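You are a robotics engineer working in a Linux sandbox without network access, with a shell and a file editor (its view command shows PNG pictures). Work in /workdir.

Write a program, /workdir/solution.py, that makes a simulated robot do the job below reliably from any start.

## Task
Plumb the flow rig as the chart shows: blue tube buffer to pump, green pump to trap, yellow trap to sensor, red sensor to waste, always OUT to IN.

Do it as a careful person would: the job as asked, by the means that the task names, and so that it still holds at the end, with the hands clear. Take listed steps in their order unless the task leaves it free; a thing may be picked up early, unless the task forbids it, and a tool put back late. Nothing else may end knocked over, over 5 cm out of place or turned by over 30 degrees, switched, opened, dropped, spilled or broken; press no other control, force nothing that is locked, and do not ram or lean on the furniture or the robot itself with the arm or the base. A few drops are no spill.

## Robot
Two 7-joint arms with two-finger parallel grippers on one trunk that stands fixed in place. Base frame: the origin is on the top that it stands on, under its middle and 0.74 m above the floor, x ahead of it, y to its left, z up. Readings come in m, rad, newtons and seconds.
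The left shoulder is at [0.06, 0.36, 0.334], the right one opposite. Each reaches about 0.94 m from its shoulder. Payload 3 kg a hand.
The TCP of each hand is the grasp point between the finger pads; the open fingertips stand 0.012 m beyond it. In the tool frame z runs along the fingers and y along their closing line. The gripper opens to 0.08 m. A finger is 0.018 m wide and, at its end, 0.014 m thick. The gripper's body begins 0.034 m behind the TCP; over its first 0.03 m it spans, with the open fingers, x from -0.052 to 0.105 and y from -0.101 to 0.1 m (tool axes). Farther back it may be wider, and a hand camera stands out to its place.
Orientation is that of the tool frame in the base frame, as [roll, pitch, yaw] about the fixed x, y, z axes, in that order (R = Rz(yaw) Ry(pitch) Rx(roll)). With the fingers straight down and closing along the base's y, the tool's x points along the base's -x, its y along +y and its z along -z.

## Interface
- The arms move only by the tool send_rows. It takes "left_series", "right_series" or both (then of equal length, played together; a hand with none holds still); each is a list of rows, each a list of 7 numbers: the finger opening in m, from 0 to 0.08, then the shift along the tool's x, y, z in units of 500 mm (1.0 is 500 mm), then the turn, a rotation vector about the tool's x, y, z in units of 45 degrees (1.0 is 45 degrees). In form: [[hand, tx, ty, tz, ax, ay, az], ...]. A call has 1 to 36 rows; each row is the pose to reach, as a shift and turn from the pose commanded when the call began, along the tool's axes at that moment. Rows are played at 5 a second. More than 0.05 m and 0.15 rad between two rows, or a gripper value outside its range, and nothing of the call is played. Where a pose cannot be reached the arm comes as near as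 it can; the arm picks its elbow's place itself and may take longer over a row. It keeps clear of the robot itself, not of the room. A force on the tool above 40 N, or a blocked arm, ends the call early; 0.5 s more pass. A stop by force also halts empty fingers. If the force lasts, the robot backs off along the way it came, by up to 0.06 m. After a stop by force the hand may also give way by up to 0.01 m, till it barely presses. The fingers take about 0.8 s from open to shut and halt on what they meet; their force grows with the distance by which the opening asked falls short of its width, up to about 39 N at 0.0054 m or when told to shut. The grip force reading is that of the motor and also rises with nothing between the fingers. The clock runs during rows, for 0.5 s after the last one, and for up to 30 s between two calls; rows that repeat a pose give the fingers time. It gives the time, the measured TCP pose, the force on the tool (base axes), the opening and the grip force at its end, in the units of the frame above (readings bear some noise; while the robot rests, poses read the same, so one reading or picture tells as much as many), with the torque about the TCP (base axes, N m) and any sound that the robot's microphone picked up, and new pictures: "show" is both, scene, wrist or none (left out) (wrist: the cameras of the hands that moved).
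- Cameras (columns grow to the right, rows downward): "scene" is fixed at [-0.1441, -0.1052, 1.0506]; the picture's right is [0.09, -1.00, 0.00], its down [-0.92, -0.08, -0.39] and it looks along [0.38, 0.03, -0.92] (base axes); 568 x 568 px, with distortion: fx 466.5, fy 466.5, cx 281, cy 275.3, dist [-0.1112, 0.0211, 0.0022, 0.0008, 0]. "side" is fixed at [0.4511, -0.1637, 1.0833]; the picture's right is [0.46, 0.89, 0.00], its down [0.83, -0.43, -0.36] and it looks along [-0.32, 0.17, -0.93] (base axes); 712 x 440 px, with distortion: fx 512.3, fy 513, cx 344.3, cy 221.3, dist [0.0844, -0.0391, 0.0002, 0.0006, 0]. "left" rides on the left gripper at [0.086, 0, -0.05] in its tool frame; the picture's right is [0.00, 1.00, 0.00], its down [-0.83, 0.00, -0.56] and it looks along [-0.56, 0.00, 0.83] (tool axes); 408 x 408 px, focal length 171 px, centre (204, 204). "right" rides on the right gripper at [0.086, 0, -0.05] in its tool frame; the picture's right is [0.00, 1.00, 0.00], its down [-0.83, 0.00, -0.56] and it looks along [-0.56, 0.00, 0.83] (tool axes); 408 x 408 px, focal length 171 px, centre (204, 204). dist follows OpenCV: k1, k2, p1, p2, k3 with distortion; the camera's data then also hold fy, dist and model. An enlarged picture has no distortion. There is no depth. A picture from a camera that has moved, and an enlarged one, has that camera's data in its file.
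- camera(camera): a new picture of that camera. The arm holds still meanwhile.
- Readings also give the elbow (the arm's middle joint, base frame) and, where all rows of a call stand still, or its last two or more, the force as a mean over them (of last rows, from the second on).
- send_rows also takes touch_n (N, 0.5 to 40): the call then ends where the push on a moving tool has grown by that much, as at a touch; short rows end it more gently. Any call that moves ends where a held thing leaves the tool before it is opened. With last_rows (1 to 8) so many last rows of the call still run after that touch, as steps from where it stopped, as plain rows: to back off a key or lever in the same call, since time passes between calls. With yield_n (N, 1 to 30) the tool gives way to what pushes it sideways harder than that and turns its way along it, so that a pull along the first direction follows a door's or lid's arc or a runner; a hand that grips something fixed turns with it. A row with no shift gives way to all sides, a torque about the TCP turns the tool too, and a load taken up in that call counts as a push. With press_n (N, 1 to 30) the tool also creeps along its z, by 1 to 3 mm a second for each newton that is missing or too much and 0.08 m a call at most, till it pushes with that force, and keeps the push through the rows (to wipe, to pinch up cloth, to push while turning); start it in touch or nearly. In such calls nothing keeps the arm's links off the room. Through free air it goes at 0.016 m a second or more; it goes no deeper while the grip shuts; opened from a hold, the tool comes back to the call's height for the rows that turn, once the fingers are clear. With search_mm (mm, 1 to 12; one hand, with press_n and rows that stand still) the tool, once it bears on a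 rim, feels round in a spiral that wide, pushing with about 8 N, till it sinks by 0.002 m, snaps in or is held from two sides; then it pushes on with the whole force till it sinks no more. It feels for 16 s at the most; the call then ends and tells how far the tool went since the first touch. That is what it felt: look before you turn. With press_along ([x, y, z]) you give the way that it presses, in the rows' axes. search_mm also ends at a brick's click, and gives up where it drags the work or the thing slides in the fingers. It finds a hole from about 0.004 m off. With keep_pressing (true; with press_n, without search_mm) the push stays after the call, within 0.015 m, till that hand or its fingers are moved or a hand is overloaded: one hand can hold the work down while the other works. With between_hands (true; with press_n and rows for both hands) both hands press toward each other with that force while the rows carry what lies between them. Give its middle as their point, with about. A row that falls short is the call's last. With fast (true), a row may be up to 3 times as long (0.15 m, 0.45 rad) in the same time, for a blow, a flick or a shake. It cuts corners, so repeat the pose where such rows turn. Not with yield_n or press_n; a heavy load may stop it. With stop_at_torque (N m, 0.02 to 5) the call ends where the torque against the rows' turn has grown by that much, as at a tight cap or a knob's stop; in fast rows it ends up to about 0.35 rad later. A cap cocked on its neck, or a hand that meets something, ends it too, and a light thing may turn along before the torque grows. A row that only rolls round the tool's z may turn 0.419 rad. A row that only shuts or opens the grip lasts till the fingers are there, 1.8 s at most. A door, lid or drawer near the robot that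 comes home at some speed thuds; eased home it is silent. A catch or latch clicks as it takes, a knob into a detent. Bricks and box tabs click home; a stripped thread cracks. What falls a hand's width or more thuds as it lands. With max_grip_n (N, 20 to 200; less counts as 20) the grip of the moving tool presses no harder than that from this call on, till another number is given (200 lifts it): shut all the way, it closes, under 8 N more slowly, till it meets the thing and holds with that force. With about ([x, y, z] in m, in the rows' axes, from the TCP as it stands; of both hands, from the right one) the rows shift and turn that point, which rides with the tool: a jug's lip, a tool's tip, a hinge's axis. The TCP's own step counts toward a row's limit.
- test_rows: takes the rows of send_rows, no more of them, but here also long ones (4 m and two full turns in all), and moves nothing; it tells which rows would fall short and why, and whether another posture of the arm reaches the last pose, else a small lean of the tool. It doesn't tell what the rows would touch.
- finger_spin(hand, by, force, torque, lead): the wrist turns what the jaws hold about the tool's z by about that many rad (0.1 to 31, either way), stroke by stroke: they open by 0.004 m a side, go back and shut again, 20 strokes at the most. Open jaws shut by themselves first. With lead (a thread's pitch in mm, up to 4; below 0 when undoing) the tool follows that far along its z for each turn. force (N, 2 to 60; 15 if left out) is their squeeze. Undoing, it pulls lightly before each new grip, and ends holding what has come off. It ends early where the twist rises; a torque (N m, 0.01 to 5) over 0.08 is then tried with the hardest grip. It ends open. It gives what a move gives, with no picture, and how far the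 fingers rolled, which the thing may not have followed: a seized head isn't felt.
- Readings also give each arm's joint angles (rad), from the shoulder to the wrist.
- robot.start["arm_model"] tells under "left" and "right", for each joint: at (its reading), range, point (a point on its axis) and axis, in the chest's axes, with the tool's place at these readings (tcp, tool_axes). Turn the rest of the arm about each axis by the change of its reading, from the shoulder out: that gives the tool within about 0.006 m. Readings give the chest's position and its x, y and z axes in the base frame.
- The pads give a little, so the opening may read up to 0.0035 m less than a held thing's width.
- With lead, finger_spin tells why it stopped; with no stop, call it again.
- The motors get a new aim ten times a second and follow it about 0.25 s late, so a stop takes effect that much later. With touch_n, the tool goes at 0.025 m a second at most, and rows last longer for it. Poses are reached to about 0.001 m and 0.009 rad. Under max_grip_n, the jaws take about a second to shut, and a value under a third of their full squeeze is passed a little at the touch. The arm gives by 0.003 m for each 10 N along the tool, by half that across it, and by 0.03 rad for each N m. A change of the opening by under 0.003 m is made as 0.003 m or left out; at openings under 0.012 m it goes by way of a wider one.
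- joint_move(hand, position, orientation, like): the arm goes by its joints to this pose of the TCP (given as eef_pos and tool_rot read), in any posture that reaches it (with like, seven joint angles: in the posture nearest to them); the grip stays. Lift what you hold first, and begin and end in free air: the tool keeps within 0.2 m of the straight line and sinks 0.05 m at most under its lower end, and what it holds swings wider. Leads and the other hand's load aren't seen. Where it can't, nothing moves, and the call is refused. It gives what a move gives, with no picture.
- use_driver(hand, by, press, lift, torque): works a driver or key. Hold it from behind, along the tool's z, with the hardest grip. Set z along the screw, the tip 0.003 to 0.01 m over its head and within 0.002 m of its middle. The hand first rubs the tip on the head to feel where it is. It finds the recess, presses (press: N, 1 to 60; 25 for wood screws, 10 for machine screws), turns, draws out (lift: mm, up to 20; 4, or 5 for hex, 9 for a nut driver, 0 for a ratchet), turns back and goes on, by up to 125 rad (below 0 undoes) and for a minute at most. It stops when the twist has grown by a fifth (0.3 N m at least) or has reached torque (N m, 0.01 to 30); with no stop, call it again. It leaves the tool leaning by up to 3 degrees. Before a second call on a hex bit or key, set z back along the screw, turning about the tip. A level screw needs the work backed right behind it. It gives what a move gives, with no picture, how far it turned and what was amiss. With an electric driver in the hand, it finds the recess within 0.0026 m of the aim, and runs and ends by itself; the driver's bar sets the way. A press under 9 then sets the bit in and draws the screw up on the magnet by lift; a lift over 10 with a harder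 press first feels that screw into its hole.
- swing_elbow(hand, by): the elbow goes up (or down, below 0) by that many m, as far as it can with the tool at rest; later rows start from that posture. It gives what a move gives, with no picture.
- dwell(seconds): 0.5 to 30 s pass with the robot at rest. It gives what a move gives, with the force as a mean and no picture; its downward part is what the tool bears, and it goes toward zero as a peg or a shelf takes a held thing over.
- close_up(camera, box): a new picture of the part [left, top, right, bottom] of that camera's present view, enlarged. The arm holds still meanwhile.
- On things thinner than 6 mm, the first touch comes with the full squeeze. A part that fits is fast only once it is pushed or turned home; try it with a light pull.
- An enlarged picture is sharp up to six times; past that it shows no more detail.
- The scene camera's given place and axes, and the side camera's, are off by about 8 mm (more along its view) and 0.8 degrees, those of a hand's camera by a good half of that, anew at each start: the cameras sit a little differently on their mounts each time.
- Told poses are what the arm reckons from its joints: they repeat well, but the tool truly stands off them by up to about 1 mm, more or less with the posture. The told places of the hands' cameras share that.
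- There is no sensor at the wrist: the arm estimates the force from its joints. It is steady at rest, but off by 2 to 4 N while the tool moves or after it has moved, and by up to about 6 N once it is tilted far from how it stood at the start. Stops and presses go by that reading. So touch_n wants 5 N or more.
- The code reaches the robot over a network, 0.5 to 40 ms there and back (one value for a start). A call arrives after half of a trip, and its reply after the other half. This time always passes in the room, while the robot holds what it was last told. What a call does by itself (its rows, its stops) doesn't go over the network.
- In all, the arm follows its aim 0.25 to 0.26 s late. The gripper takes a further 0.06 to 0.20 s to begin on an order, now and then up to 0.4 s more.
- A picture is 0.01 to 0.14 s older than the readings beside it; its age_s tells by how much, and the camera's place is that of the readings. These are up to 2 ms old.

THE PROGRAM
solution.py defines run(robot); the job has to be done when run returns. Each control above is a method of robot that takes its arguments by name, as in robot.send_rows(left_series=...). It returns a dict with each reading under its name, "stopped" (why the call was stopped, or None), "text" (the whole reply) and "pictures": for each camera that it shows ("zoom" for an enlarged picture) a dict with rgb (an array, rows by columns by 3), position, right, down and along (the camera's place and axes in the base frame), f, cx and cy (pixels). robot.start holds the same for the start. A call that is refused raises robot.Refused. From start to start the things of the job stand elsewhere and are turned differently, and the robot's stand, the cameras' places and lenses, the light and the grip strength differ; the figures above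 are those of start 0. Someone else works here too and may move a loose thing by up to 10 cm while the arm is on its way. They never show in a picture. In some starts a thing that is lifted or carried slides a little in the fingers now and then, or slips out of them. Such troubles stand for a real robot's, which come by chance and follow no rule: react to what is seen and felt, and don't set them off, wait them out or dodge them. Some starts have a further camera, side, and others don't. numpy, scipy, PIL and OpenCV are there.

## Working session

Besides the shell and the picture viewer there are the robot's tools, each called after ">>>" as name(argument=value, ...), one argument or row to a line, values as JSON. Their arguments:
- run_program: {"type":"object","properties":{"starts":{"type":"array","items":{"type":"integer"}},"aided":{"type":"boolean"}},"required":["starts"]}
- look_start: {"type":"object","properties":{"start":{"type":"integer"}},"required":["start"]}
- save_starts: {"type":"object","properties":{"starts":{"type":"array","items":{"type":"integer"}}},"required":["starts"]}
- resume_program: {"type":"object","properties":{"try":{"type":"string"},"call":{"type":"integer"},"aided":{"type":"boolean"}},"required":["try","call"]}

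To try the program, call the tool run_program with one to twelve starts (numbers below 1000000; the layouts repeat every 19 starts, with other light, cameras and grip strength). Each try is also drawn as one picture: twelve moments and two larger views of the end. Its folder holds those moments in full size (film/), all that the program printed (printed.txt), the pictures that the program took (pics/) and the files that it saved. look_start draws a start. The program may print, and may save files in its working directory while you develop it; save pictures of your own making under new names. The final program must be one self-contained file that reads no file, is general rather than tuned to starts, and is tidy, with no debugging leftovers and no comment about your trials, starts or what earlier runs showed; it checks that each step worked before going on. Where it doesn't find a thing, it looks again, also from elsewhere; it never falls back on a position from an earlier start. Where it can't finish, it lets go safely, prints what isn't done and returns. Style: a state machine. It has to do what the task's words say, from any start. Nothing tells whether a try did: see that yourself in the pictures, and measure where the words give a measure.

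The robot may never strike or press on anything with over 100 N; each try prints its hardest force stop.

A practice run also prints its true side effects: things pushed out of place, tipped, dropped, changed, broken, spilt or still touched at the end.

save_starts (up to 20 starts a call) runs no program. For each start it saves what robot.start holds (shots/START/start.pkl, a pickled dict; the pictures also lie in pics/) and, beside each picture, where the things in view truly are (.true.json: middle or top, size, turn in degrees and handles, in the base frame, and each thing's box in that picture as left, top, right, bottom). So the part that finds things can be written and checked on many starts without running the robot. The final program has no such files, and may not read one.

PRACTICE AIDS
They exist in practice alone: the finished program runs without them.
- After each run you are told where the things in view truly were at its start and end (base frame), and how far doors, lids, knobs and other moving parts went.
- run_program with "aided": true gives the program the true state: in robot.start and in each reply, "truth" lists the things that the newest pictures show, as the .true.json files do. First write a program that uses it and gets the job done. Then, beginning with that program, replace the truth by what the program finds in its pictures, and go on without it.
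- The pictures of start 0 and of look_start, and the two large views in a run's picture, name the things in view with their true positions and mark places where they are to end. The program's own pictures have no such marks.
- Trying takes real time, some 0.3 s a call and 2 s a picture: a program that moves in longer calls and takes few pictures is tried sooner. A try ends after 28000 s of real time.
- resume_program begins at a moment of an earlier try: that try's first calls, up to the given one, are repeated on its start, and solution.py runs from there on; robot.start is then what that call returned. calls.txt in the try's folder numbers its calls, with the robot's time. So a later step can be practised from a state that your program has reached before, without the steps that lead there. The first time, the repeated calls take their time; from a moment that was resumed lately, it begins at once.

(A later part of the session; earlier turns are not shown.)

```bash
cd /workdir && cat src/b_see.py
```

```text
# ---------------------------------------------------------------------------------------------
# Seeing
# ---------------------------------------------------------------------------------------------

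class View:
    """A picture of a hand's camera, with that camera's place corrected for its mount."""

    def __init__(self, picture, tool, mount, white):
        self.rgb = np.asarray(picture["rgb"], np.float32) / (255.0 * np.float32(white))
        self.grey = self.rgb.mean(axis=2)
        self.hsv = cv2.cvtColor(cv2.GaussianBlur(self.rgb, (0, 0), 0.7) + 0.01, cv2.COLOR_RGB2HSV)
        self.paints = {colour: self.paint(*spec) for colour, spec in PAINTS.items()}
        self.hidden = np.zeros_like(self.grey)
        self.focal = picture["f"]
        self.middle = np.array([picture["cx"], picture["cy"]]) - 0.5
        self.tool = tool
        self.told_origin = np.array(picture["position"])
        self.told_axes = np.array([picture["right"], picture["down"], picture["along"]])
        self.remount(mount)

    def remount(self, mount):
        """mount: the camera's shift and turn (rad) from its told place, in the tool's axes."""
        self.origin = self.told_origin + self.tool @ mount[:3]
        self.axes = self.told_axes @ Rotation.from_rotvec(self.tool @ mount[3:]).as_matrix().T

    def paint(self, hue, tolerance, none, full):
        near = np.clip((tolerance - np.abs(wrap(self.hsv[..., 0] - hue))) / 5.0 + 0.5, 0, 1)
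        return near * np.clip((self.hsv[..., 1] - none) / (full - none), 0, 1)

    def hide(self, corners):
        """Disregard what lies behind or within the convex body with these corners."""
        pixels = np.clip(self.project(corners), -1e4, 1e4).astype(np.int32)
        cv2.fillConvexPoly(self.hidden, cv2.convexHull(pixels), 1.0)
        for paint in self.paints.values():
            paint[self.hidden > 0] = 0.0

    def covered(self, colour):
        """Where something else may hide a thing of this colour."""
        others = [paint for name, paint in self.paints.items() if name != colour]
        return np.max(others + [self.hidden], axis=0)

    def project(self, points):
        local = (points - self.origin) @ self.axes.T
        return self.middle + self.focal * local[..., :2] / np.maximum(local[..., 2:], 1e-3)

    def rays(self, pixels):
        flat = (pixels - self.middle) / self.focal
        return np.concatenate([flat, np.ones_like(flat[..., :1])], axis=-1) @ self.axes

    def pixel_size(self, points):
        return (points - self.origin) @ self.axes[2] / self.focal

    def shows(self, point, margin=0):
        pixel = self.project(point)
        return bool(np.all(pixel > margin) and np.all(pixel < len(self.grey) - 1 - margin))

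    def sample(self, image, points, outside=0.0):
        """The image's values where a two-dimensional array of points appears."""
        where = np.clip(self.project(points), -1e4, 1e4).astype(np.float32)
        return cv2.remap(image, where, None, cv2.INTER_LINEAR, borderValue=outside)


def white_of(picture):
    """The colour cast of a camera, from a picture that shows mostly grey and white things."""
    rgb = cv2.blur(np.asarray(picture["rgb"], np.float32), (5, 5)).reshape(-1, 3)
    rgb = rgb[(rgb.min(axis=1) > 30) & (rgb.max(axis=1) < 245)]
    return np.median(rgb / rgb.mean(axis=1, keepdims=True), axis=0) if len(rgb) else np.ones(3)


def find_rig(view):
    """The rig's rough place, by the light and dark pattern of its front; None if it isn't seen."""
    grey = cv2.GaussianBlur(view.grey, (0, 0), 1.0)
    middles = np.array([Rig.module_y(module) for module in MODULES])
    across = (middles[:, None] + MODULE_WIDTH * np.array([-0.42, 0.0, 0.42])).ravel()
    ends = (middles[0] + MODULE_WIDTH / 2 + 0.012) * np.array([1, -1])
    groups = [(1.0, grid([0.0], across, [0.058])), (1.0, grid([0.007], across, [MODULE_HEIGHT])),
              (1.0, grid([0.0], middles, [0.02, 0.035])), (0.4, grid([0.0], across, [BAND_HEIGHT])),
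              (0.3, grid([0.0], middles[1:] + MODULE_PITCH / 2, [0.04, 0.06, 0.08])),
              (0.5, grid([0.0], [Rig.port_y(port) for port in PORTS], [PORT_HEIGHT])),
              (0.6, grid([0.0], ends, [0.04, 0.06, 0.08])), (0.6, grid([-0.01], middles, [0.0]))]
    points = np.concatenate([group.reshape(-1, 3) for _, group in groups])
    light = np.concatenate([np.full(group.size // 3, value) for value, group in groups])
    light = unit(light - light.mean())
    places = grid(np.arange(0.18, 0.42, 0.003), np.arange(-0.18, 0.18, 0.004), [0.0])
    places = places.reshape(-1, 1, 3)
    best, found = 0.6, None
    for yaw in np.arange(-20.0, 20.1, 1.0):
        seen = view.sample(grey, places + points @ attitude(yaw).T, float(grey.mean()))
        seen -= seen.mean(axis=1, keepdims=True)
        score = seen @ light / (np.linalg.norm(seen, axis=1) + 0.02)
        if score.max() > best:
            best, found = score.max(), Rig(*places[score.argmax(), 0], yaw)
    return found


def match_ports(view, rig, slack):
    """The pixels of the empty ports that the view shows within slack of their expected places."""
    step, half = 0.0004, 27
    radius = step * np.linalg.norm(grid(*[np.arange(-half, half + 1)] * 2), axis=-1)
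    model = np.select([radius < PORT_HOLE, radius < PORT_RING], [0.2, 0.6], 1.0)
    model = cv2.GaussianBlur(model.astype(np.float32), (0, 0), 1.2)
    reach = int(slack / step)
    span = step * np.arange(-half - reach, half + reach + 1)
    patch = grid([0.0], span, span)[0] @ rig.axes.T
    scores = {port: cv2.matchTemplate(view.sample(view.grey, rig.mouth(port) + patch), model,
                                      cv2.TM_CCOEFF_NORMED)
              for port in PORTS if view.shows(rig.mouth(port))}
    matches = {}
    for port, score in scores.items():
        i, j = np.unravel_index(score.argmax(), score.shape)
        if score[i, j] < 0.85 or min(i, j) < 1 or max(i, j) >= 2 * reach:
            continue
        fine = [0.5 * (a - c) / min(a - 2 * b + c, -1e-9)
                for a, b, c in (score[i - 1:i + 2, j], score[i, j - 1:j + 2])]
        shift = step * (np.array([i, j]) + fine - reach)
        matches[port] = view.project(rig.mouth(port) + rig.axes[:, 1:] @ shift)
    return matches


def calibrate(views, rig):
    """The camera's mount and the rig's place that best explain the ports in all the views.

    Returns None if too few ports are seen or if they don't agree."""
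    state = np.r_[np.zeros(6), rig.pose]
    spread = np.array([0.005] * 3 + [0.008] * 3 + [0.05, 0.05, 0.0001, 10.0])
    expected = state.copy()

    def errors(guess):
        placed, parts = Rig(*guess[6:]), [0.2 * (guess - expected) / spread]
        for view, found in zip(views, matches):
            view.remount(guess[:6])
            for port, pixel in found.items():
                mouth = placed.mouth(port)
                parts.append((view.project(mouth) - pixel) * view.pixel_size(mouth) * 1000)
        return np.concatenate(parts)

    for slack in (0.024, 0.008, 0.003):
        matches = [match_ports(view, Rig(*state[6:]), slack) for view in views]
        if sum(len(found) >= 2 for found in matches) < 3:
            return None
        state = least_squares(errors, state, loss="soft_l1", f_scale=0.3, x_scale=spread).x
        miss = np.abs(errors(state)[len(state):])
    return (state[:6], Rig(*state[6:])) if np.median(miss) < 0.5 else None


def outline_distance(view, connector, pixels):
    """How far the pixels lie outside the outline of the connector's coloured parts."""
    distances = []
    for part in (COLLAR, RELIEF, (RELIEF[0] - 0.008, RELIEF[0], TUBE_RADIUS)):
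        rims = view.project(connector.rims(*part))
        hull = rims[cv2.convexHull(rims.astype(np.float32), returnPoints=False)[:, 0]]
        edges = np.roll(hull, -1, axis=0) - hull + 1e-9
        normals = unit(edges[:, ::-1] * [1, -1])
        distances.append((pixels @ normals.T - (hull * normals).sum(axis=1)).max(axis=1))
    return np.min(distances, axis=0)


def fit_connector(views, colour, guess, spread, rounds=2):
    """Move a guessed connector till its outline covers its colour in all the views.

    spread: how far it may be off along its axis, sideways, upward, in heading and in pitch."""
    frame = attitude(heading_of(guess.axis), pitch_of(guess.axis))
    spread, state = np.array([*spread, 0.0002]), np.zeros(6)  # the last one swells the outline
    views = [view for view in views if view.shows(guess.centre, 5)]

    def moved(change):
        change = change * spread
        return Connector(guess.centre + frame @ change[:3], frame @ attitude(*change[3:5])[:, 0])

    def cover(change, view, pixels):
        outside = outline_distance(view, moved(change), pixels) * view.pixel_size(guess.centre)
        return 0.5 - 0.5 * np.tanh((outside - (change[5] - 0.5) * spread[5]) / 0.0006)

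    def errors(change):
        return np.concatenate([change] + [0.3 * (cover(change, view, pixels) - seen) * weight
                                          for view, pixels, seen, weight in patches])

    if not views:
        return Connector(guess.centre, guess.axis, 0.0)
    for _ in range(rounds):
        patches, connector = [], moved(state)
        for view in views:
            size = view.pixel_size(guess.centre)
            pixels = view.project(connector.centre) + grid(
                *[np.arange(-0.026, 0.026, 0.0007) / size] * 2).reshape(-1, 2)
            keep = (outline_distance(view, connector, pixels) * size < 0.004) & np.all(
                (pixels > 0) & (pixels < len(view.grey) - 1), axis=1)
            where = pixels[None, keep].astype(np.float32)
            seen, other = (cv2.remap(image, where, None, cv2.INTER_LINEAR)[0]
                           for image in (view.paints[colour], view.covered(colour)))
            patches.append((view, pixels[keep], seen, 1.0 - other))
        state = least_squares(errors, state, max_nfev=12, ftol=1e-3, xtol=1e-3).x
    connector, overlaps = moved(state), []
    for view, pixels, seen, weight in patches:
        model = cover(state, view, pixels)
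        overlaps.append((np.minimum(model, seen) * weight).sum()
                        / max((np.maximum(model, seen) * weight).sum(), 1.0))
    connector.quality = float(np.mean(overlaps))
    return connector


def connector_stencil(heading, step):
    """Weights that favour a connector with that heading on a map of one colour."""
    span = step * np.arange(-int(0.028 / step), int(0.028 / step) + 1)
    along, side, _ = np.moveaxis(grid(span, span, [0.0])[:, :, 0] @ attitude(heading), -1, 0)
    side = np.abs(side)
    beside = (along > COLLAR[0] + 0.001) & (along < COLLAR[1] - 0.001)
    behind = (along > RELIEF[0] - 0.005) & (along < COLLAR[0] - 0.002)
    ahead = (along > COLLAR[1] + 0.002) & (along < COLLAR[1] + 0.007)
    parts = ((0.5, beside & (side < 0.003)), (0.4, beside & (side > 0.003) & (side < 0.0058)),
             (0.1, behind & (side < 0.002)), (-0.4, beside & (side > 0.0085) & (side < 0.011)),
             (-0.3, behind & (side > 0.0055) & (side < 0.009)), (-0.3, ahead & (side < 0.004)))
    return sum(weight * part / part.sum() for weight, part in parts).astype(np.float32)


def spot_connectors(views, colour, rig, near, heights, least, reach=0.125):
    """Rough places of the connectors of one colour, the likeliest first.

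    They are sought on a strip of the table about a place, before the rig or in a siding."""
    step = 0.0012
    xs = np.arange(-0.3, 0.0, step) + (rig.to_rig(near)[0] + 0.16) * in_siding(near)
    ys = rig.to_rig(near)[1] + np.arange(-reach, reach, step)
    headings = np.arange(0.0, 360.0, 15.0)
    stencils = [connector_stencil(heading, step) for heading in headings]
    others = [view.covered(colour) for view in views]
    best = np.zeros((len(xs), len(ys)), np.float32)
    best_height, best_heading = best.copy(), best.copy()
    for height in heights:
        points = rig.to_base(grid(xs, ys, [height])[:, :, 0])
        own = np.array([view.sample(view.paints[colour], points) for view in views])
        hidden = np.array([view.sample(other, points, 1.0) for view, other in zip(views, others)])
        solid = np.minimum((own + 0.8 * hidden).min(axis=0), own.max(axis=0) + 0.4 * hidden.min(0))
        if not solid.any():
            continue
        for heading, stencil in zip(headings, stencils):
            score = cv2.filter2D(solid, -1, stencil, borderType=cv2.BORDER_CONSTANT) - height
            better = score > best
            best[better] = score[better]
            best_height[better], best_heading[better] = height, heading
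    found = []
    while best.max() > least and len(found) < 5:
        i, j = np.unravel_index(best.argmax(), best.shape)
        found.append(Connector(rig.to_base([xs[i], ys[j], best_height[i, j]]),
                               attitude(rig.yaw + best_heading[i, j])[:, 0], float(best[i, j])))
        way = attitude(best_heading[i, j])[1::-1, 0] / step
        ends = [tuple(int(value) for value in [j, i] + along * way) for along in (-0.02, 0.006)]
        cv2.line(best, *ends, 0.0, int(0.018 / step))
    return found


def settled(connector):
    """The connector resting on the table, if it was measured to lie about that low."""
    axis = connector.axis if abs(pitch_of(connector.axis)) > 2.5 else connector.axis * [1, 1, 0]
    resting = Connector(connector.centre.copy(), unit(axis), connector.quality)
    resting.centre[2] -= resting.rims(*COLLAR)[:, 2].min()
    return resting if connector.centre[2] < resting.centre[2] + 0.0015 else connector


def measure_connectors(views, colour, rig, near):
    """The connectors of one colour near a place, measured in several views."""
    heights = (0.0065, 0.011, 0.017, 0.024, 0.032, 0.040, PORT_HEIGHT)
    found = []
    for rough in spot_connectors(views, colour, rig, near, heights, 0.45):
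        fits = [rough]
        for sign in (1, -1, -1):  # nose and tail are easily mistaken for each other
            guess = Connector(fits[-1].centre, sign * fits[-1].axis)
            fits.append(fit_connector(views, colour, guess, (0.005, 0.005, 0.005, 15, 15)))
        found.append(settled(max(fits[1:], key=lambda fit: fit.quality)))
    kept = []
    for fit in sorted(found, key=lambda fit: -fit.quality):
        sight = unit(fit.centre - views[0].origin)
        apart = [np.linalg.norm(np.cross(fit.centre - one.centre, sight)) for one in kept]
        if fit.quality > 0.65 and min(apart, default=1.0) > 0.011:
            kept.append(fit)
    return kept[:2]


def measure_held(view, colour, expected):
    """The pose of a connector between the fingers, seen from behind; None if it doesn't show.

    Slid and pitched versions of the expected pose are scored by the edges at its three rims."""
    smooth = cv2.GaussianBlur(view.rgb, (0, 0), 1.5)
    tint = cv2.cvtColor(np.float32([[[PAINTS[colour][0], 1, 1]]]), cv2.COLOR_HSV2RGB)[0, 0]
    tint = unit(tint - tint.mean())
    rear, front, radius = COLLAR[0] + 0.001, COLLAR[1] - 0.0005, COLLAR[2] - 0.0002  # chamfered
    face, side = expected.place([rear, 0.0, 0.0]), expected.axes[:, 1]
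    sight = unit(face - view.origin)
    slides = grid(np.linspace(-0.009, 0.009, 7), np.linspace(-0.0012, 0.0012, 7),
                  np.linspace(-0.01, 0.01, 51)).reshape(-1, 3)
    faces = face + slides @ np.array([sight, side, np.cross(sight, side)])
    best, found = 1.35, None
    for pitch in range(-40, 51, 2):
        axes = expected.axes @ attitude(0.0, pitch)
        outward = CIRCLE @ axes[:, 1:].T

        def edge(along, size):
            """The colours just inside a rim, and their step to those just outside."""
            middles = faces[:, None] + (along - rear) * axes[:, 0]
            inside, outside = (view.sample(smooth, middles + (size + offset) * outward)
                               for offset in (-0.0003, 0.0003))
            return inside, inside - outside

        inside, step = edge(rear, radius)
        score = np.tanh(np.linalg.norm(step, axis=2) / 0.06) * np.clip(inside @ tint / 0.08, 0, 1)
        step = edge(RELIEF[0] + 0.0007, RELIEF[2] - 0.0001)[1]
        score += np.tanh(np.linalg.norm(step, axis=2) / 0.03)
        to_camera = unit(view.origin - face - (front - rear) * axes[:, 0] - radius * outward)
        in_sight = np.clip((to_camera * outward).sum(axis=1) / 0.08, 0, 1)
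        score += 1.5 * in_sight * (np.tanh(edge(front, radius)[1] @ tint / 0.04) - 0.55)
        score = score.mean(axis=1) - 0.002 * abs(pitch) - 12.5 * np.abs(slides[:, 0])
        if score.max() > best:
            best, found = score.max(), Pose(faces[score.argmax()] - rear * axes[:, 0], axes)
    return found if found and stray_share(view, colour, found) < 0.08 else None


def stray_share(view, colour, pose):
    """How much of the thick coloured thing between the fingers lies outside a connector's pose."""
    size = view.pixel_size(pose.position)
    disc = cv2.getStructuringElement(cv2.MORPH_ELLIPSE, (int(0.0045 / size) * 2 + 1,) * 2)
    coloured = (view.paints[colour] > 0.4).astype(np.uint8)
    pixels = np.argwhere(cv2.morphologyEx(coloured, cv2.MORPH_OPEN, disc, borderValue=0))[::7, ::-1]
    pixels = pixels[np.abs(pixels[:, 0] - view.project(pose.position)[0]) * size < COLLAR[2]]
    outside = outline_distance(view, Connector(pose.position, pose.axes[:, 0]), pixels) * size
    return np.count_nonzero(outside > 0.0012) / max(len(pixels), 1)


def nose_points(views, colour, rig, near):
    """Points (x, y, z, radius) on the white noses of the connectors of one colour near a place."""
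    found = spot_connectors(views, colour, rig, near, (0.0065, 0.011), 0.6)
    points = [np.r_[point, NOSE[2]] for one in found for point in one.at([0.014, 0.018])]
    return np.reshape(points, (-1, 4))


def tube_points(views, colour, rig):
    """Points (x, y, z, radius) on the middle line of a tube, as the first view shows it."""
    ridges, gaps = [], []
    for view in views:
        depth = cv2.distanceTransform((view.paints[colour] > 0.5).astype(np.uint8), cv2.DIST_L2, 5)
        ridge = (depth > 1.5) & (depth > cv2.dilate(depth, np.ones((5, 5))) - 0.8)
        gap = cv2.distanceTransform((~ridge).astype(np.uint8), cv2.DIST_L2, 5)
        ridges.append((ridge, depth))
        gaps.append(np.where(view.covered(colour) > 0.5, np.minimum(gap, 2.5), gap))
    first, (ridge, depth) = views[0], ridges[0]
    rows, columns = np.nonzero(ridge)
    rays = first.rays(np.stack([columns, rows], axis=1).astype(float))
    down = rays[:, 2] < -0.2
    rays, widths = rays[down][:20000], depth[rows, columns][down][:20000]
    if not len(rays):
        return np.zeros((0, 4))
    heights = np.arange(TUBE_RADIUS, 0.08, 0.001)
    points = first.origin + rays[:, None] * ((heights - first.origin[2]) / rays[:, 2:])[..., None]
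    miss = sum(np.minimum(view.sample(gap, points, 3.5), 8.0)
               for view, gap in zip(views[1:], gaps[1:])) / max(len(views) - 1, 1)
    level = (miss + 25.0 * heights).argmin(axis=1)
    index = np.arange(len(level))
    points, miss = points[index, level], miss[index, level]
    radii = np.clip(widths * first.pixel_size(points), TUBE_RADIUS, COLLAR[2])
    off_the_rig = (rig.to_rig(points)[:, 0] < 0.0) | in_siding(points)
    cloud = np.c_[points, radii][(miss < 4.0) & off_the_rig]
    _, cell = np.unique(np.round(cloud[:, :2] / 0.002), axis=0, return_inverse=True)
    cell = cell.ravel()
    return np.array([np.median(cloud[cell == k], axis=0) for k in np.unique(cell)]).reshape(-1, 4)


def trace_tube(connector, cloud, length=0.19, step=0.007):
    """Follow a tube back from its connector, also across short stretches where it is hidden.

    Returns a list of (distance along the tube, point, way to the connector)."""
    cloud, flatten = cloud[cloud[:, 3] < 0.005, :3], np.array([1.0, 1.0, 0.4])  # heights are rough
    points, distances = list(connector.at([COLLAR[0], RELIEF[0]])), [-COLLAR[0], -RELIEF[0]]
    while len(cloud) and distances[-1] < length:
        offsets = (cloud - points[-1]) * flatten
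        spans = np.linalg.norm(offsets, axis=1) + 1e-9
        ahead = offsets @ unit((points[-1] - points[-2]) * flatten) / spans
        costs = np.where((spans > step) & (ahead > 0.2), spans * (4.0 - 3.0 * ahead), np.inf)
        if costs.min() > 0.08:
            break
        near = np.linalg.norm(offsets - offsets[costs.argmin()], axis=1) < 0.003
        points.append(np.median(cloud[near], axis=0))
        distances.append(distances[-1] + np.linalg.norm(points[-1] - points[-2]))
    return [(distance, point, unit(before - after)) for distance, before, point, after
            in zip(distances[2:], points[1:], points[2:], points[3:])]
```

```bash
cd /workdir && cat src/c_plan.py src/d_move.py
```

```text
# ---------------------------------------------------------------------------------------------
# Planning grips
# ---------------------------------------------------------------------------------------------

PLUG_SPOT = -0.007  # where along a connector it is held for plugging
MOST_LEAN = 36.0
SHOULDER = np.array([0.06, 0.36, 0.334])  # the left one
HOVER = 0.04
PAD_HALF, PAD_TIP, PAD_THICKNESS = 0.009, 0.012, 0.014
STIFF_LENGTH = 0.06  # so much tube turns with the hand; the rest trails like a rope
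WRIST_BACK = 0.21  # from the tool's point to the wrist
# Level shifts, forward and sideways, at which the fingers may come down beside a hanging tube.
SIDESTEPS = grid(0.008 * np.arange(-4, 5), 0.006 * np.arange(-5, 6), [0.0]).reshape(-1, 3)

# Points on the underside of the hand's body, its sensor box, its camera and the wrist (tool axes).
_ACROSS = np.linspace(-0.1, 0.1, 21)
_ROUND = np.array([attitude(yaw)[:, 0] for yaw in range(0, 360, 30)])
HAND_BODY = np.concatenate([points.reshape(-1, 3) for points in (
    grid([-0.019, 0.0, 0.019], _ACROSS, [-0.034]), grid([-0.03, 0.03], _ACROSS[::2], [-0.07]),
    grid([-0.052], [-0.016, 0.0, 0.016], [-0.049, -0.086]),
    grid([0.0975], [-0.02, 0.0, 0.02], [-0.055]), grid([0.074, 0.109], [-0.02, 0.02], [-0.07]),
    0.045 * _ROUND - 0.107 * UP, 0.055 * _ROUND - 0.16 * UP, 0.075 * _ROUND - WRIST_BACK * UP)])


def hand_points(pose, opening):
    sides = np.array([-1.0, 1.0])
    faces = np.outer(sides, opening / 2 + np.array([0, PAD_THICKNESS])).ravel()
    tips = grid(PAD_HALF * sides, faces, [PAD_TIP, -0.005])
    roots = grid(0.011 * sides, sides * (opening / 2 + 0.026), [-0.03])
    return pose.place(np.concatenate([tips.reshape(-1, 3), roots.reshape(-1, 3), HAND_BODY]))


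def lowest_height(axes):
    """The height of the tool's point at which the fingertips just clear the table."""
    return PAD_TIP * abs(axes[2, 2]) + PAD_HALF * abs(axes[2, 0]) + 0.0008


def trunk_gap(pose, side):
    """How much room the trunk leaves the wrist of the arm on that side, up to what is ample."""
    x, y, _ = pose.drawn_back(WRIST_BACK).position
    return min(x + 0.6 * max(abs(side * y + 0.03) - 0.05, 0.0), 0.15)


def about_shoulder(side, **turn):
    """The move that turns things about the shoulder on that side."""
    shoulder = Pose(SHOULDER * [1, side, 1], np.eye(3))
    return shoulder @ Pose(np.zeros(3), attitude(**turn)) @ shoulder.inverse()


def strain(pose, side):
    """The cost of a pose near the limits of the arm on that side; infinite well beyond them."""
    tilt = pitch_of(-pose.axes[:, 0])
    if in_siding(pose.position):  # the arm stands as before the rig, but a quarter turn further out
        if side * pose.position[1] < 0.0 or tilt > 15.0:  # tilting swings the elbow to the wall
            return np.inf
        pose = about_shoulder(side, yaw=-90.0 * side) @ pose
    wrist, hand = (pose.drawn_back(back).position * [1, side, 1] for back in (WRIST_BACK, 0.11))
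    yaw = side * heading_of(-pose.axes[:, 0])
    folded = 0.26 + 0.0005 * max(tilt, 0.0)
    leeway = min(np.linalg.norm((wrist - SHOULDER)[:2]) - folded,  # the elbow folds no further
                 np.linalg.norm((hand - SHOULDER * [1, -1, 1])[:2]) - 0.195,  # the other arm's foot
                 np.linalg.norm(hand[:2]) - 0.13,  # the trunk
                 wrist[0] + 0.4 * wrist[1] - 0.0018 * yaw - 0.02)  # the hand turns no further
    if leeway < -0.04:
        return np.inf
    return (60.0 * max(0.025 - leeway, 0.0) + 15.0 * (0.15 - trunk_gap(pose, side))
            + 0.015 * max(abs(yaw) - 35.0, 0.0))


def intrusion(points, radii, half_x, half_y, bottom):
    """How far balls at these points (tool axes) reach into a box that comes down to bottom."""
    x, y, z = np.moveaxis(points, -1, 0)
    inside = np.minimum.reduce([half_x - np.abs(x), half_y - np.abs(y), bottom - z]) + radii
    return inside.max(axis=-1, initial=0.0)


@dataclass
class Grip:
    """A way to take hold of a connector, or of its tube at the distance -spot behind it."""
    port: Port
    connector: Connector
    spot: float
    point: np.ndarray
    pose: Pose
    opening: float
    held: Pose  # of the connector in the tool's frame, once the jaws have turned it into line
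    cost: float = 0.0
    fit_to_plug: bool = False
    presses: int = 0
    sidestep: np.ndarray = field(default_factory=lambda: np.zeros(3))

    @property
    def crest(self):
        """The height at which the fingertips pass over what is to be gripped."""
        return self.point[2] + (COLLAR[2] if self.on_collar else RELIEF[2]) + 0.0015

    @property
    def way_in(self):
        """Poses that lead down at the sidestep, level to above the grip, and down to it."""
        rise = self.crest + lowest_height(self.pose.axes) - self.pose.position[2]
        near = self.pose.drawn_back(rise / -self.pose.axes[2, 2])
        slide = [near.shifted(self.sidestep), near] if self.sidestep.any() else []
        return [self.pose.drawn_back(HOVER).shifted(self.sidestep), *slide, self.pose]

    @property
    def on_collar(self):
        return self.spot > RELIEF[0]

    @property
    def fit_to_hoist(self):
        return self.facing and self.spot > COLLAR[0]

    @property
    def trailing(self):
        """The length of tube that trails between the stiff piece in the hand and the connector."""
        return max(-self.spot - STIFF_LENGTH, 0.0)

    @property
    def facing(self):
        """Whether the nose points away from the camera, as it must for plugging."""
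        return self.held.axes[0, 0] < 0

    @property
    def lean(self):
        """How far the fingers point toward the nose; that keeps the hand off the rig's bottles."""
        return pitch_of(self.held.axes[:, 0])

    @property
    def by_the_rim(self):
        """Whether the collar has slid so far forward that a push would pull it from the jaws."""
        return self.held.inverse().position[0] < COLLAR[0] - 0.003

    @property
    def widths(self):
        """The least and the most that the jaws read when they hold this and nothing else."""
        return 0.009 if self.on_collar else 0.0015, 0.0135 if self.spot > -0.03 else 0.0075


def make_grip(port, connector, spot, point, way, yaw, tilt, lift):
    """The grip at a point where connector or tube runs along way, the hand turned by yaw."""
    axes = tool_axes(yaw, tilt)
    pose = Pose(np.r_[point[:2], max(point[2] + lift, lowest_height(axes))], axes)
    heading = yaw if abs(wrap(yaw - heading_of(way))) < 90 else yaw + 180
    lying = Pose(point, attitude(heading, pitch_of(way) if spot > RELIEF[0] else 0.0))
    skew = np.radians(wrap(heading - heading_of(way)))
    width = 2 * COLLAR[2] if spot > RELIEF[0] - PAD_HALF else 2 * RELIEF[2]
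    opening = width / np.cos(skew) + 2 * PAD_HALF * abs(np.tan(skew)) + 0.008
    held = pose.inverse() @ lying.shifted(-spot * lying.axes[:, 0])
    return Grip(port, connector, spot, point, pose, opening, held, 1.4 * abs(skew))


def plan_way_in(grip, cloud, rig, plugged):
    """Choose the grip's sidestep. Returns the cost of the tubes that the hand meets on its way.

    A tube that hangs well above the connector is nudged aside by the fingers' outsides."""
    points, radii = grip.pose.inverse().place(cloud[:, :3]), cloud[:, 3]
    fingers = np.array([PAD_HALF + 0.001, grip.opening / 2 + PAD_THICKNESS + 0.001, PAD_TIP])
    body = max(intrusion(points, radii, 0.02, 0.1, -0.034),
               intrusion(points - [0.092, 0.0, 0.0], radii, 0.02, 0.02, -0.055))
    lying = cloud[:, 2] < grip.crest + 0.005
    tips = intrusion(points[lying], radii[lying], *fingers)
    cost = 30 * min(body, 0.03) + 1500 * min(tips, 0.004)
    hanging = ~lying & (np.abs(points[:, :2]).max(axis=1) < 0.065)
    shifts = SIDESTEPS @ attitude(heading_of(-grip.pose.axes[:, 0])).T
    met = intrusion(points[hanging] - (shifts @ grip.pose.axes)[:, None], radii[hanging] + 0.001,
                    *fingers)
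    nudges = np.linalg.norm(shifts, axis=1)
    price = 100 + 4000 * max(rig.to_rig(grip.point)[0] + 0.075, 0.0)  # dear where tubes begin
    costs = 1500 * np.minimum(met, 0.008) + (price + 6000 * nudges) * nudges
    for index in np.argsort(costs)[:12]:
        grip.sidestep = shifts[index]
        if all(rig.clearance(hand_points(pose, grip.opening), plugged) > 0.003
               for pose in grip.way_in[:-1]):
            return cost + costs[index]
    return np.inf


def room_at_port(grip, rig):
    """How far the hand stays off the rig when it pushes the connector home; 0 if it can't."""
    if not grip.facing or abs(grip.spot - PLUG_SPOT) > 0.004 or grip.lean > MOST_LEAN:
        return 0.0
    home = Pose(rig.seat(grip.port).centre, rig.axes) @ grip.held.inverse()
    return rig.clearance(home.place(HAND_BODY), ())


def winding_risk(point, port, clouds, rig, plugged):
    """The tube that would be lost to detours if it were lifted here, inside other tubes' loops.

    It passes under such a loop, so it gets wound round it when it is carried out over it."""
    own, risk = [rig.port_y(end) for end in (port, port.partner)], 0.0
    for other in plugged:
        low, high = sorted(rig.port_y(end) for end in (other, other.partner))
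        apart = max(low - max(own), min(own) - high)
        if other.kind == "IN" and other.partner in plugged and apart > 0.0:
            cloud = clouds[other.colour]
            abreast = cloud[np.abs(cloud[:, 1] - point[1]) < 0.01, 0]
            if abreast.min() < point[0] if len(abreast) else low < rig.to_rig(point)[1] < high:
                risk += apart
    return risk


def way_out(grip, hand, clouds):
    """The level shift that draws the front of a gripped connector from under the other tubes."""
    held = hand @ grip.held
    frame = Pose(held.position, attitude(heading_of(held.axes[:, 0])))
    others = [cloud[:, :3] for colour, cloud in clouds.items() if colour != grip.port.colour]
    along, side, height = frame.inverse().place(np.concatenate(others)).T
    over = (along > grip.spot - PAD_HALF) & (np.abs(side) < 0.01) & (height > 0.004)
    free = NOSE[1] + 0.008
    return (along[over].min(initial=free) - free) * frame.axes[:, 0] * grip.on_collar


def grips_at(connector, spot, point, way, port, cloud, rig, plugged):
    """Every grip at one place that keeps the hand off the rig, with its cost."""
    manners = [(tilt, 0.007) for tilt in (-28.0, -15.0, 0.0, 13.0)]  # tilt and lift
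    skews = (-45, -30, -15, 0, 15, 30, 45)
    if spot > RELIEF[0]:
        manners += [(tilt, 0.009) for tilt in (7.0, 18.0, 22.0, 26.0, 30.0)] + [(0.0, 0.0103)]
        skews = range(-40, 41, 10)
    for flip, skew, (tilt, lift) in itertools.product((0, 180), skews, manners):
        yaw = wrap(heading_of(way) + flip + skew)
        if abs(yaw) > 115:
            continue
        grip = make_grip(port, connector, spot, point, way, yaw, tilt, lift)
        room = rig.clearance(hand_points(grip.pose, grip.opening), plugged)
        if room < 0.003:
            continue
        spare = room_at_port(grip, rig) if lift < 0.01 else 0.0
        grip.fit_to_plug = spare > 0.004 and (spot == PLUG_SPOT or abs(skew) < 15)
        grip.cost += plan_way_in(grip, cloud, rig, plugged) + 0.06 * max(abs(skew) - 30, 0)
        grip.cost += 100 * max(0.007 - room, 0) + 0.004 * abs(tilt - 13.0) + (lift > 0.01)
        grip.cost += 40 * abs(spot - PLUG_SPOT) if grip.on_collar else 2.0 - 15 * spot
        grip.cost += 12 * grip.trailing + 0.08 * max(grip.lean - 27.0, 0.0)
        grip.cost += 60 * max(0.0075 - spare, 0.0) * grip.fit_to_plug
        grip.cost += (1.5 if grip.trailing else 3.5) * (not grip.facing)
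        yield grip


def possible_grips(connector, port, clouds, rig, plugged):
    """The grips on a connector and along the tube behind it."""
    own = clouds[port.colour]
    others = [cloud for colour, cloud in clouds.items() if colour != port.colour]
    spots = (0.017, 0.011, 0.005, -0.001, PLUG_SPOT, -0.0105, -0.016, -0.021)
    line = [(spot, connector.at(spot), connector.axis) for spot in spots]
    line += [(-distance, point, way) for distance, point, way in trace_tube(connector, own)]
    for spot, point, way in line:
        if spot < COLLAR[1]:
            near = np.array([place for along, place, _ in line if abs(along - spot) < 0.06])
            apart = np.linalg.norm((own[:, None, :3] - near) * [1, 1, 0.3], axis=2).min(axis=1)
            cloud = np.concatenate([own[apart > 0.007], *others])
            yield from grips_at(connector, spot, point, way, port, cloud, rig, plugged)
# ---------------------------------------------------------------------------------------------
# Moving
# ---------------------------------------------------------------------------------------------

CAMERA_PLACE = np.array([0.086, 0.0, -0.05])
CAMERA_AXES = np.array([[0.0, 1.0, 0.0], [-0.827, 0.0, -0.563], [-0.563, 0.0, 0.827]])
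CAMERA_FOCAL, CAMERA_SIZE = 171.0, 408
PARK_JOINTS = [0.95, -0.26, -1.25, 1.9, -0.25, 1.4, -0.3]  # the shoulder turned out of the way
TRAVEL_HEIGHTS = (0.076, 0.11, 0.14, 0.18, 0.22)


class Setback(Exception):
    """A step didn't work; the message says how."""


class Arm:
    """One arm with its hand and camera. side is +1 for the left arm and -1 for the right."""

    def __init__(self, robot, readings, name, side):
        self.robot, self.readings, self.name, self.side = robot, readings, name, side
        self.opening = min(readings[name + "_width"], 0.08)
        self.mount, self.white, self.rig = np.zeros(6), None, None
        self.park_pose = self.mirrored(0.54, 0.42, 0.55)
        self.heard, self.heard_pop = "", False
        self.trail, self.pull = [], np.zeros(3)  # poses passed; the force of the last catch

    @property
    def pose(self):
        turn = Rotation.from_euler("xyz", self.readings[self.name + "_tool_rot"])
        return Pose(np.array(self.readings[self.name + "_eef_pos"]), turn.as_matrix())

    @property
    def width(self):
        return self.readings[self.name + "_width"]

    @property
    def beside(self):
        """Whether the hand is over its siding."""
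        return bool(in_siding(self.pose.position))

    @property
    def twisted(self):
        """Whether upper arm or forearm has crept round so far that it may run out of travel."""
        joints = self.readings[self.name + "_joint angles"]
        return abs(joints[2]) > 0.6 or abs(joints[4]) > 1.5

    def mirrored(self, x, y, z, tilt=0.0, yaw=0.0):
        """The pose that is to this arm what the given one is to the left arm."""
        return Pose(np.array([x, y * self.side, z]), tool_axes(yaw * self.side, tilt))

    def ready_pose(self, beside):
        return self.mirrored(*(SIDING_MIDDLE if beside else (0.25, -0.02)), 0.29)

    def note(self, reply):
        self.readings.update(reply)
        self.heard = str(reply.get("heard", ""))
        self.heard_pop |= "pop" in self.heard
        return reply

    def series(self, poses):
        back, rows = self.pose.inverse(), []
        for pose in poses:
            local = back @ pose
            turn = Rotation.from_matrix(local.axes).as_rotvec() / (np.pi / 4)
            among_tubes = self.opening == 0.08 and pose.position[2] < 0.1  # don't spread there
            opening = min(self.width, 0.08) if among_tubes else self.opening
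            rows.append([float(value) for value in (opening, *local.position / 0.5, *turn)])
        return {self.name + "_series": rows}

    def send(self, poses, **options):
        reply = self.note(self.robot.send_rows(**self.series(poses), **options))
        self.trail += poses if self.miss(poses[-1]) < 0.01 else [self.pose]
        return reply

    def path(self, goals, step):
        return [pose for start, goal in zip((self.pose, *goals), goals)
                for pose in start.towards(goal, step)]

    def move(self, *goals, step=0.04):
        """Go through free air from goal to goal and come to rest at the last."""
        poses = self.path(goals, step) + [goals[-1]] * 2
        for first in range(0, len(poses), 36):
            stopped = self.send(poses[first:first + 36])["stopped"]
            if stopped:
                raise Setback(stopped)

    def is_pulled(self, limit):
        self.pull = np.array(self.readings[self.name + "_contact_force"])
        return np.linalg.norm(self.pull) > limit

    def haul(self, goals, limit, retreat):
        """Draw a tube slowly from goal to goal, and tell whether it came along.

        If it catches, the hand goes back the way it came, by retreat (m) at most."""
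        poses, passed = self.path(goals, 0.02), [self.pose]
        if self.is_pulled(limit + 3.0):
            return False
        while poses:
            stopped = self.send(poses[:36], touch_n=limit)["stopped"]
            count = np.argmin([self.miss(pose) for pose in poses[:36]]) + 1 if stopped else 36
            passed += poses[:count]
            if stopped and "as much as was asked" not in stopped:
                raise Setback(stopped)
            if self.is_pulled(limit - 1.5 if stopped else limit + 3.0):
                self.move(*passed[-2::-1][:round(retreat / 0.02)], step=0.02)
                return False
            poses = self.path(poses[count:], 0.025)
        self.move(goals[-1])
        return True

    def retrace(self, height):
        """Go back the way the hand came, leaving out its dips, till it is that high."""
        poses = [pose for pose in reversed(self.trail) if pose.position[2] > 0.07]
        lower = list(itertools.takewhile(lambda pose: pose.position[2] < height, poses))
        if len(lower) < len(poses):
            self.set_opening(0.02)
            self.move(*poses[:len(lower) + 1])

    def raise_whole(self, height):
        """Turn the whole arm about its shoulder, till the hand is that high; the wrist rests."""
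        outward = unit((self.pose.position - SHOULDER * [1, self.side, 1]) * [1, 1, 0])
        poses = [about_shoulder(self.side, pitch=turn * outward[0], roll=turn * outward[1])
                 @ self.pose for turn in range(0, 60, 4)]
        self.move(*[pose for pose in poses if pose.position[2] < height])

    def miss(self, goal):
        """How far the fingertips and the hand are from where they should be."""
        probes = np.array([[0.0, 0.0, 0.0], [0.0, 0.1, -0.03], [0.1, 0.0, -0.05]])
        return np.linalg.norm(self.pose.place(probes) - goal.place(probes), axis=1).max()

    def feel_to(self, *goals):
        """Go slowly from goal to goal, ending at a touch. Returns how far short the hand is."""
        poses = self.path(goals, max(0.005, self.miss(goals[-1]) / 30)) + [goals[-1]]
        self.send(poses[:36], touch_n=7.0)
        return np.linalg.norm(self.pose.position - goals[-1].position)

    def push(self, poses, direction, force=30, **options):
        """Go through the poses while pushing firmly that way. Returns whether something snapped."""
        along = (direction @ self.pose.axes).tolist()
        self.send(poses, press_n=force, press_along=along, **options)
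        return "snap" in self.heard

    def set_opening(self, opening):
        self.opening = opening
        self.send([self.pose] * 2)

    def can_reach(self, *poses):
        return "fall short" not in self.robot.test_rows(**self.series(poses))["text"]

    def swing_to(self, pose, joints=None):
        """Go by the joints to a high pose, in a posture like the given one or with the elbow up."""
        x, y, _ = pose.drawn_back(WRIST_BACK).position * [1, self.side, 1] - SHOULDER
        bearing, yaw = float(np.arctan2(-y, x)), np.radians(heading_of(-pose.axes[:, 0]))
        joints = joints or [bearing, -0.3, 0.0, 2.5, 0.0, 0.95, bearing + self.side * float(yaw)]
        turn, self.trail = Rotation.from_matrix(pose.axes).as_euler("xyz"), []
        reply = self.note(self.robot.joint_move(hand=self.name, position=pose.position.tolist(),
                                                orientation=turn.tolist(), like=joints))
        if reply["stopped"] or self.miss(pose) > 0.02:
            raise Setback(reply["stopped"] or f"the {self.name} arm fell short")

    def look(self, points=None):
        """A picture from this hand's camera, enlarged about the points if any are given."""
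        if points is None:
            picture = self.note(self.robot.camera(camera=self.name))["pictures"][self.name]
        else:
            local = self.pose.inverse().place(points) - CAMERA_PLACE - self.mount[:3]
            local = local @ CAMERA_AXES.T
            pixels = CAMERA_SIZE / 2 + CAMERA_FOCAL * local[:, :2] / np.maximum(local[:, 2:], 0.02)
            pixels = np.clip(pixels, 0, CAMERA_SIZE)
            half = max(np.ptp(pixels, axis=0).max(), CAMERA_SIZE / 6) / 2
            middle = np.clip((pixels.min(0) + pixels.max(0)) / 2, half, CAMERA_SIZE - half)
            box = [int(value) for value in (*(middle - half), *(middle + half))]
            picture = self.note(self.robot.close_up(camera=self.name, box=box))["pictures"]["zoom"]
        if self.white is None:
            self.white = white_of(picture)
        return View(picture, self.pose.axes, self.mount, self.white)


def around(point, reach, height=0.0):
    """The corners of a box about a point."""
    return point + grid([-reach, reach], [-reach, reach], [-height, height]).reshape(-1, 3)
```

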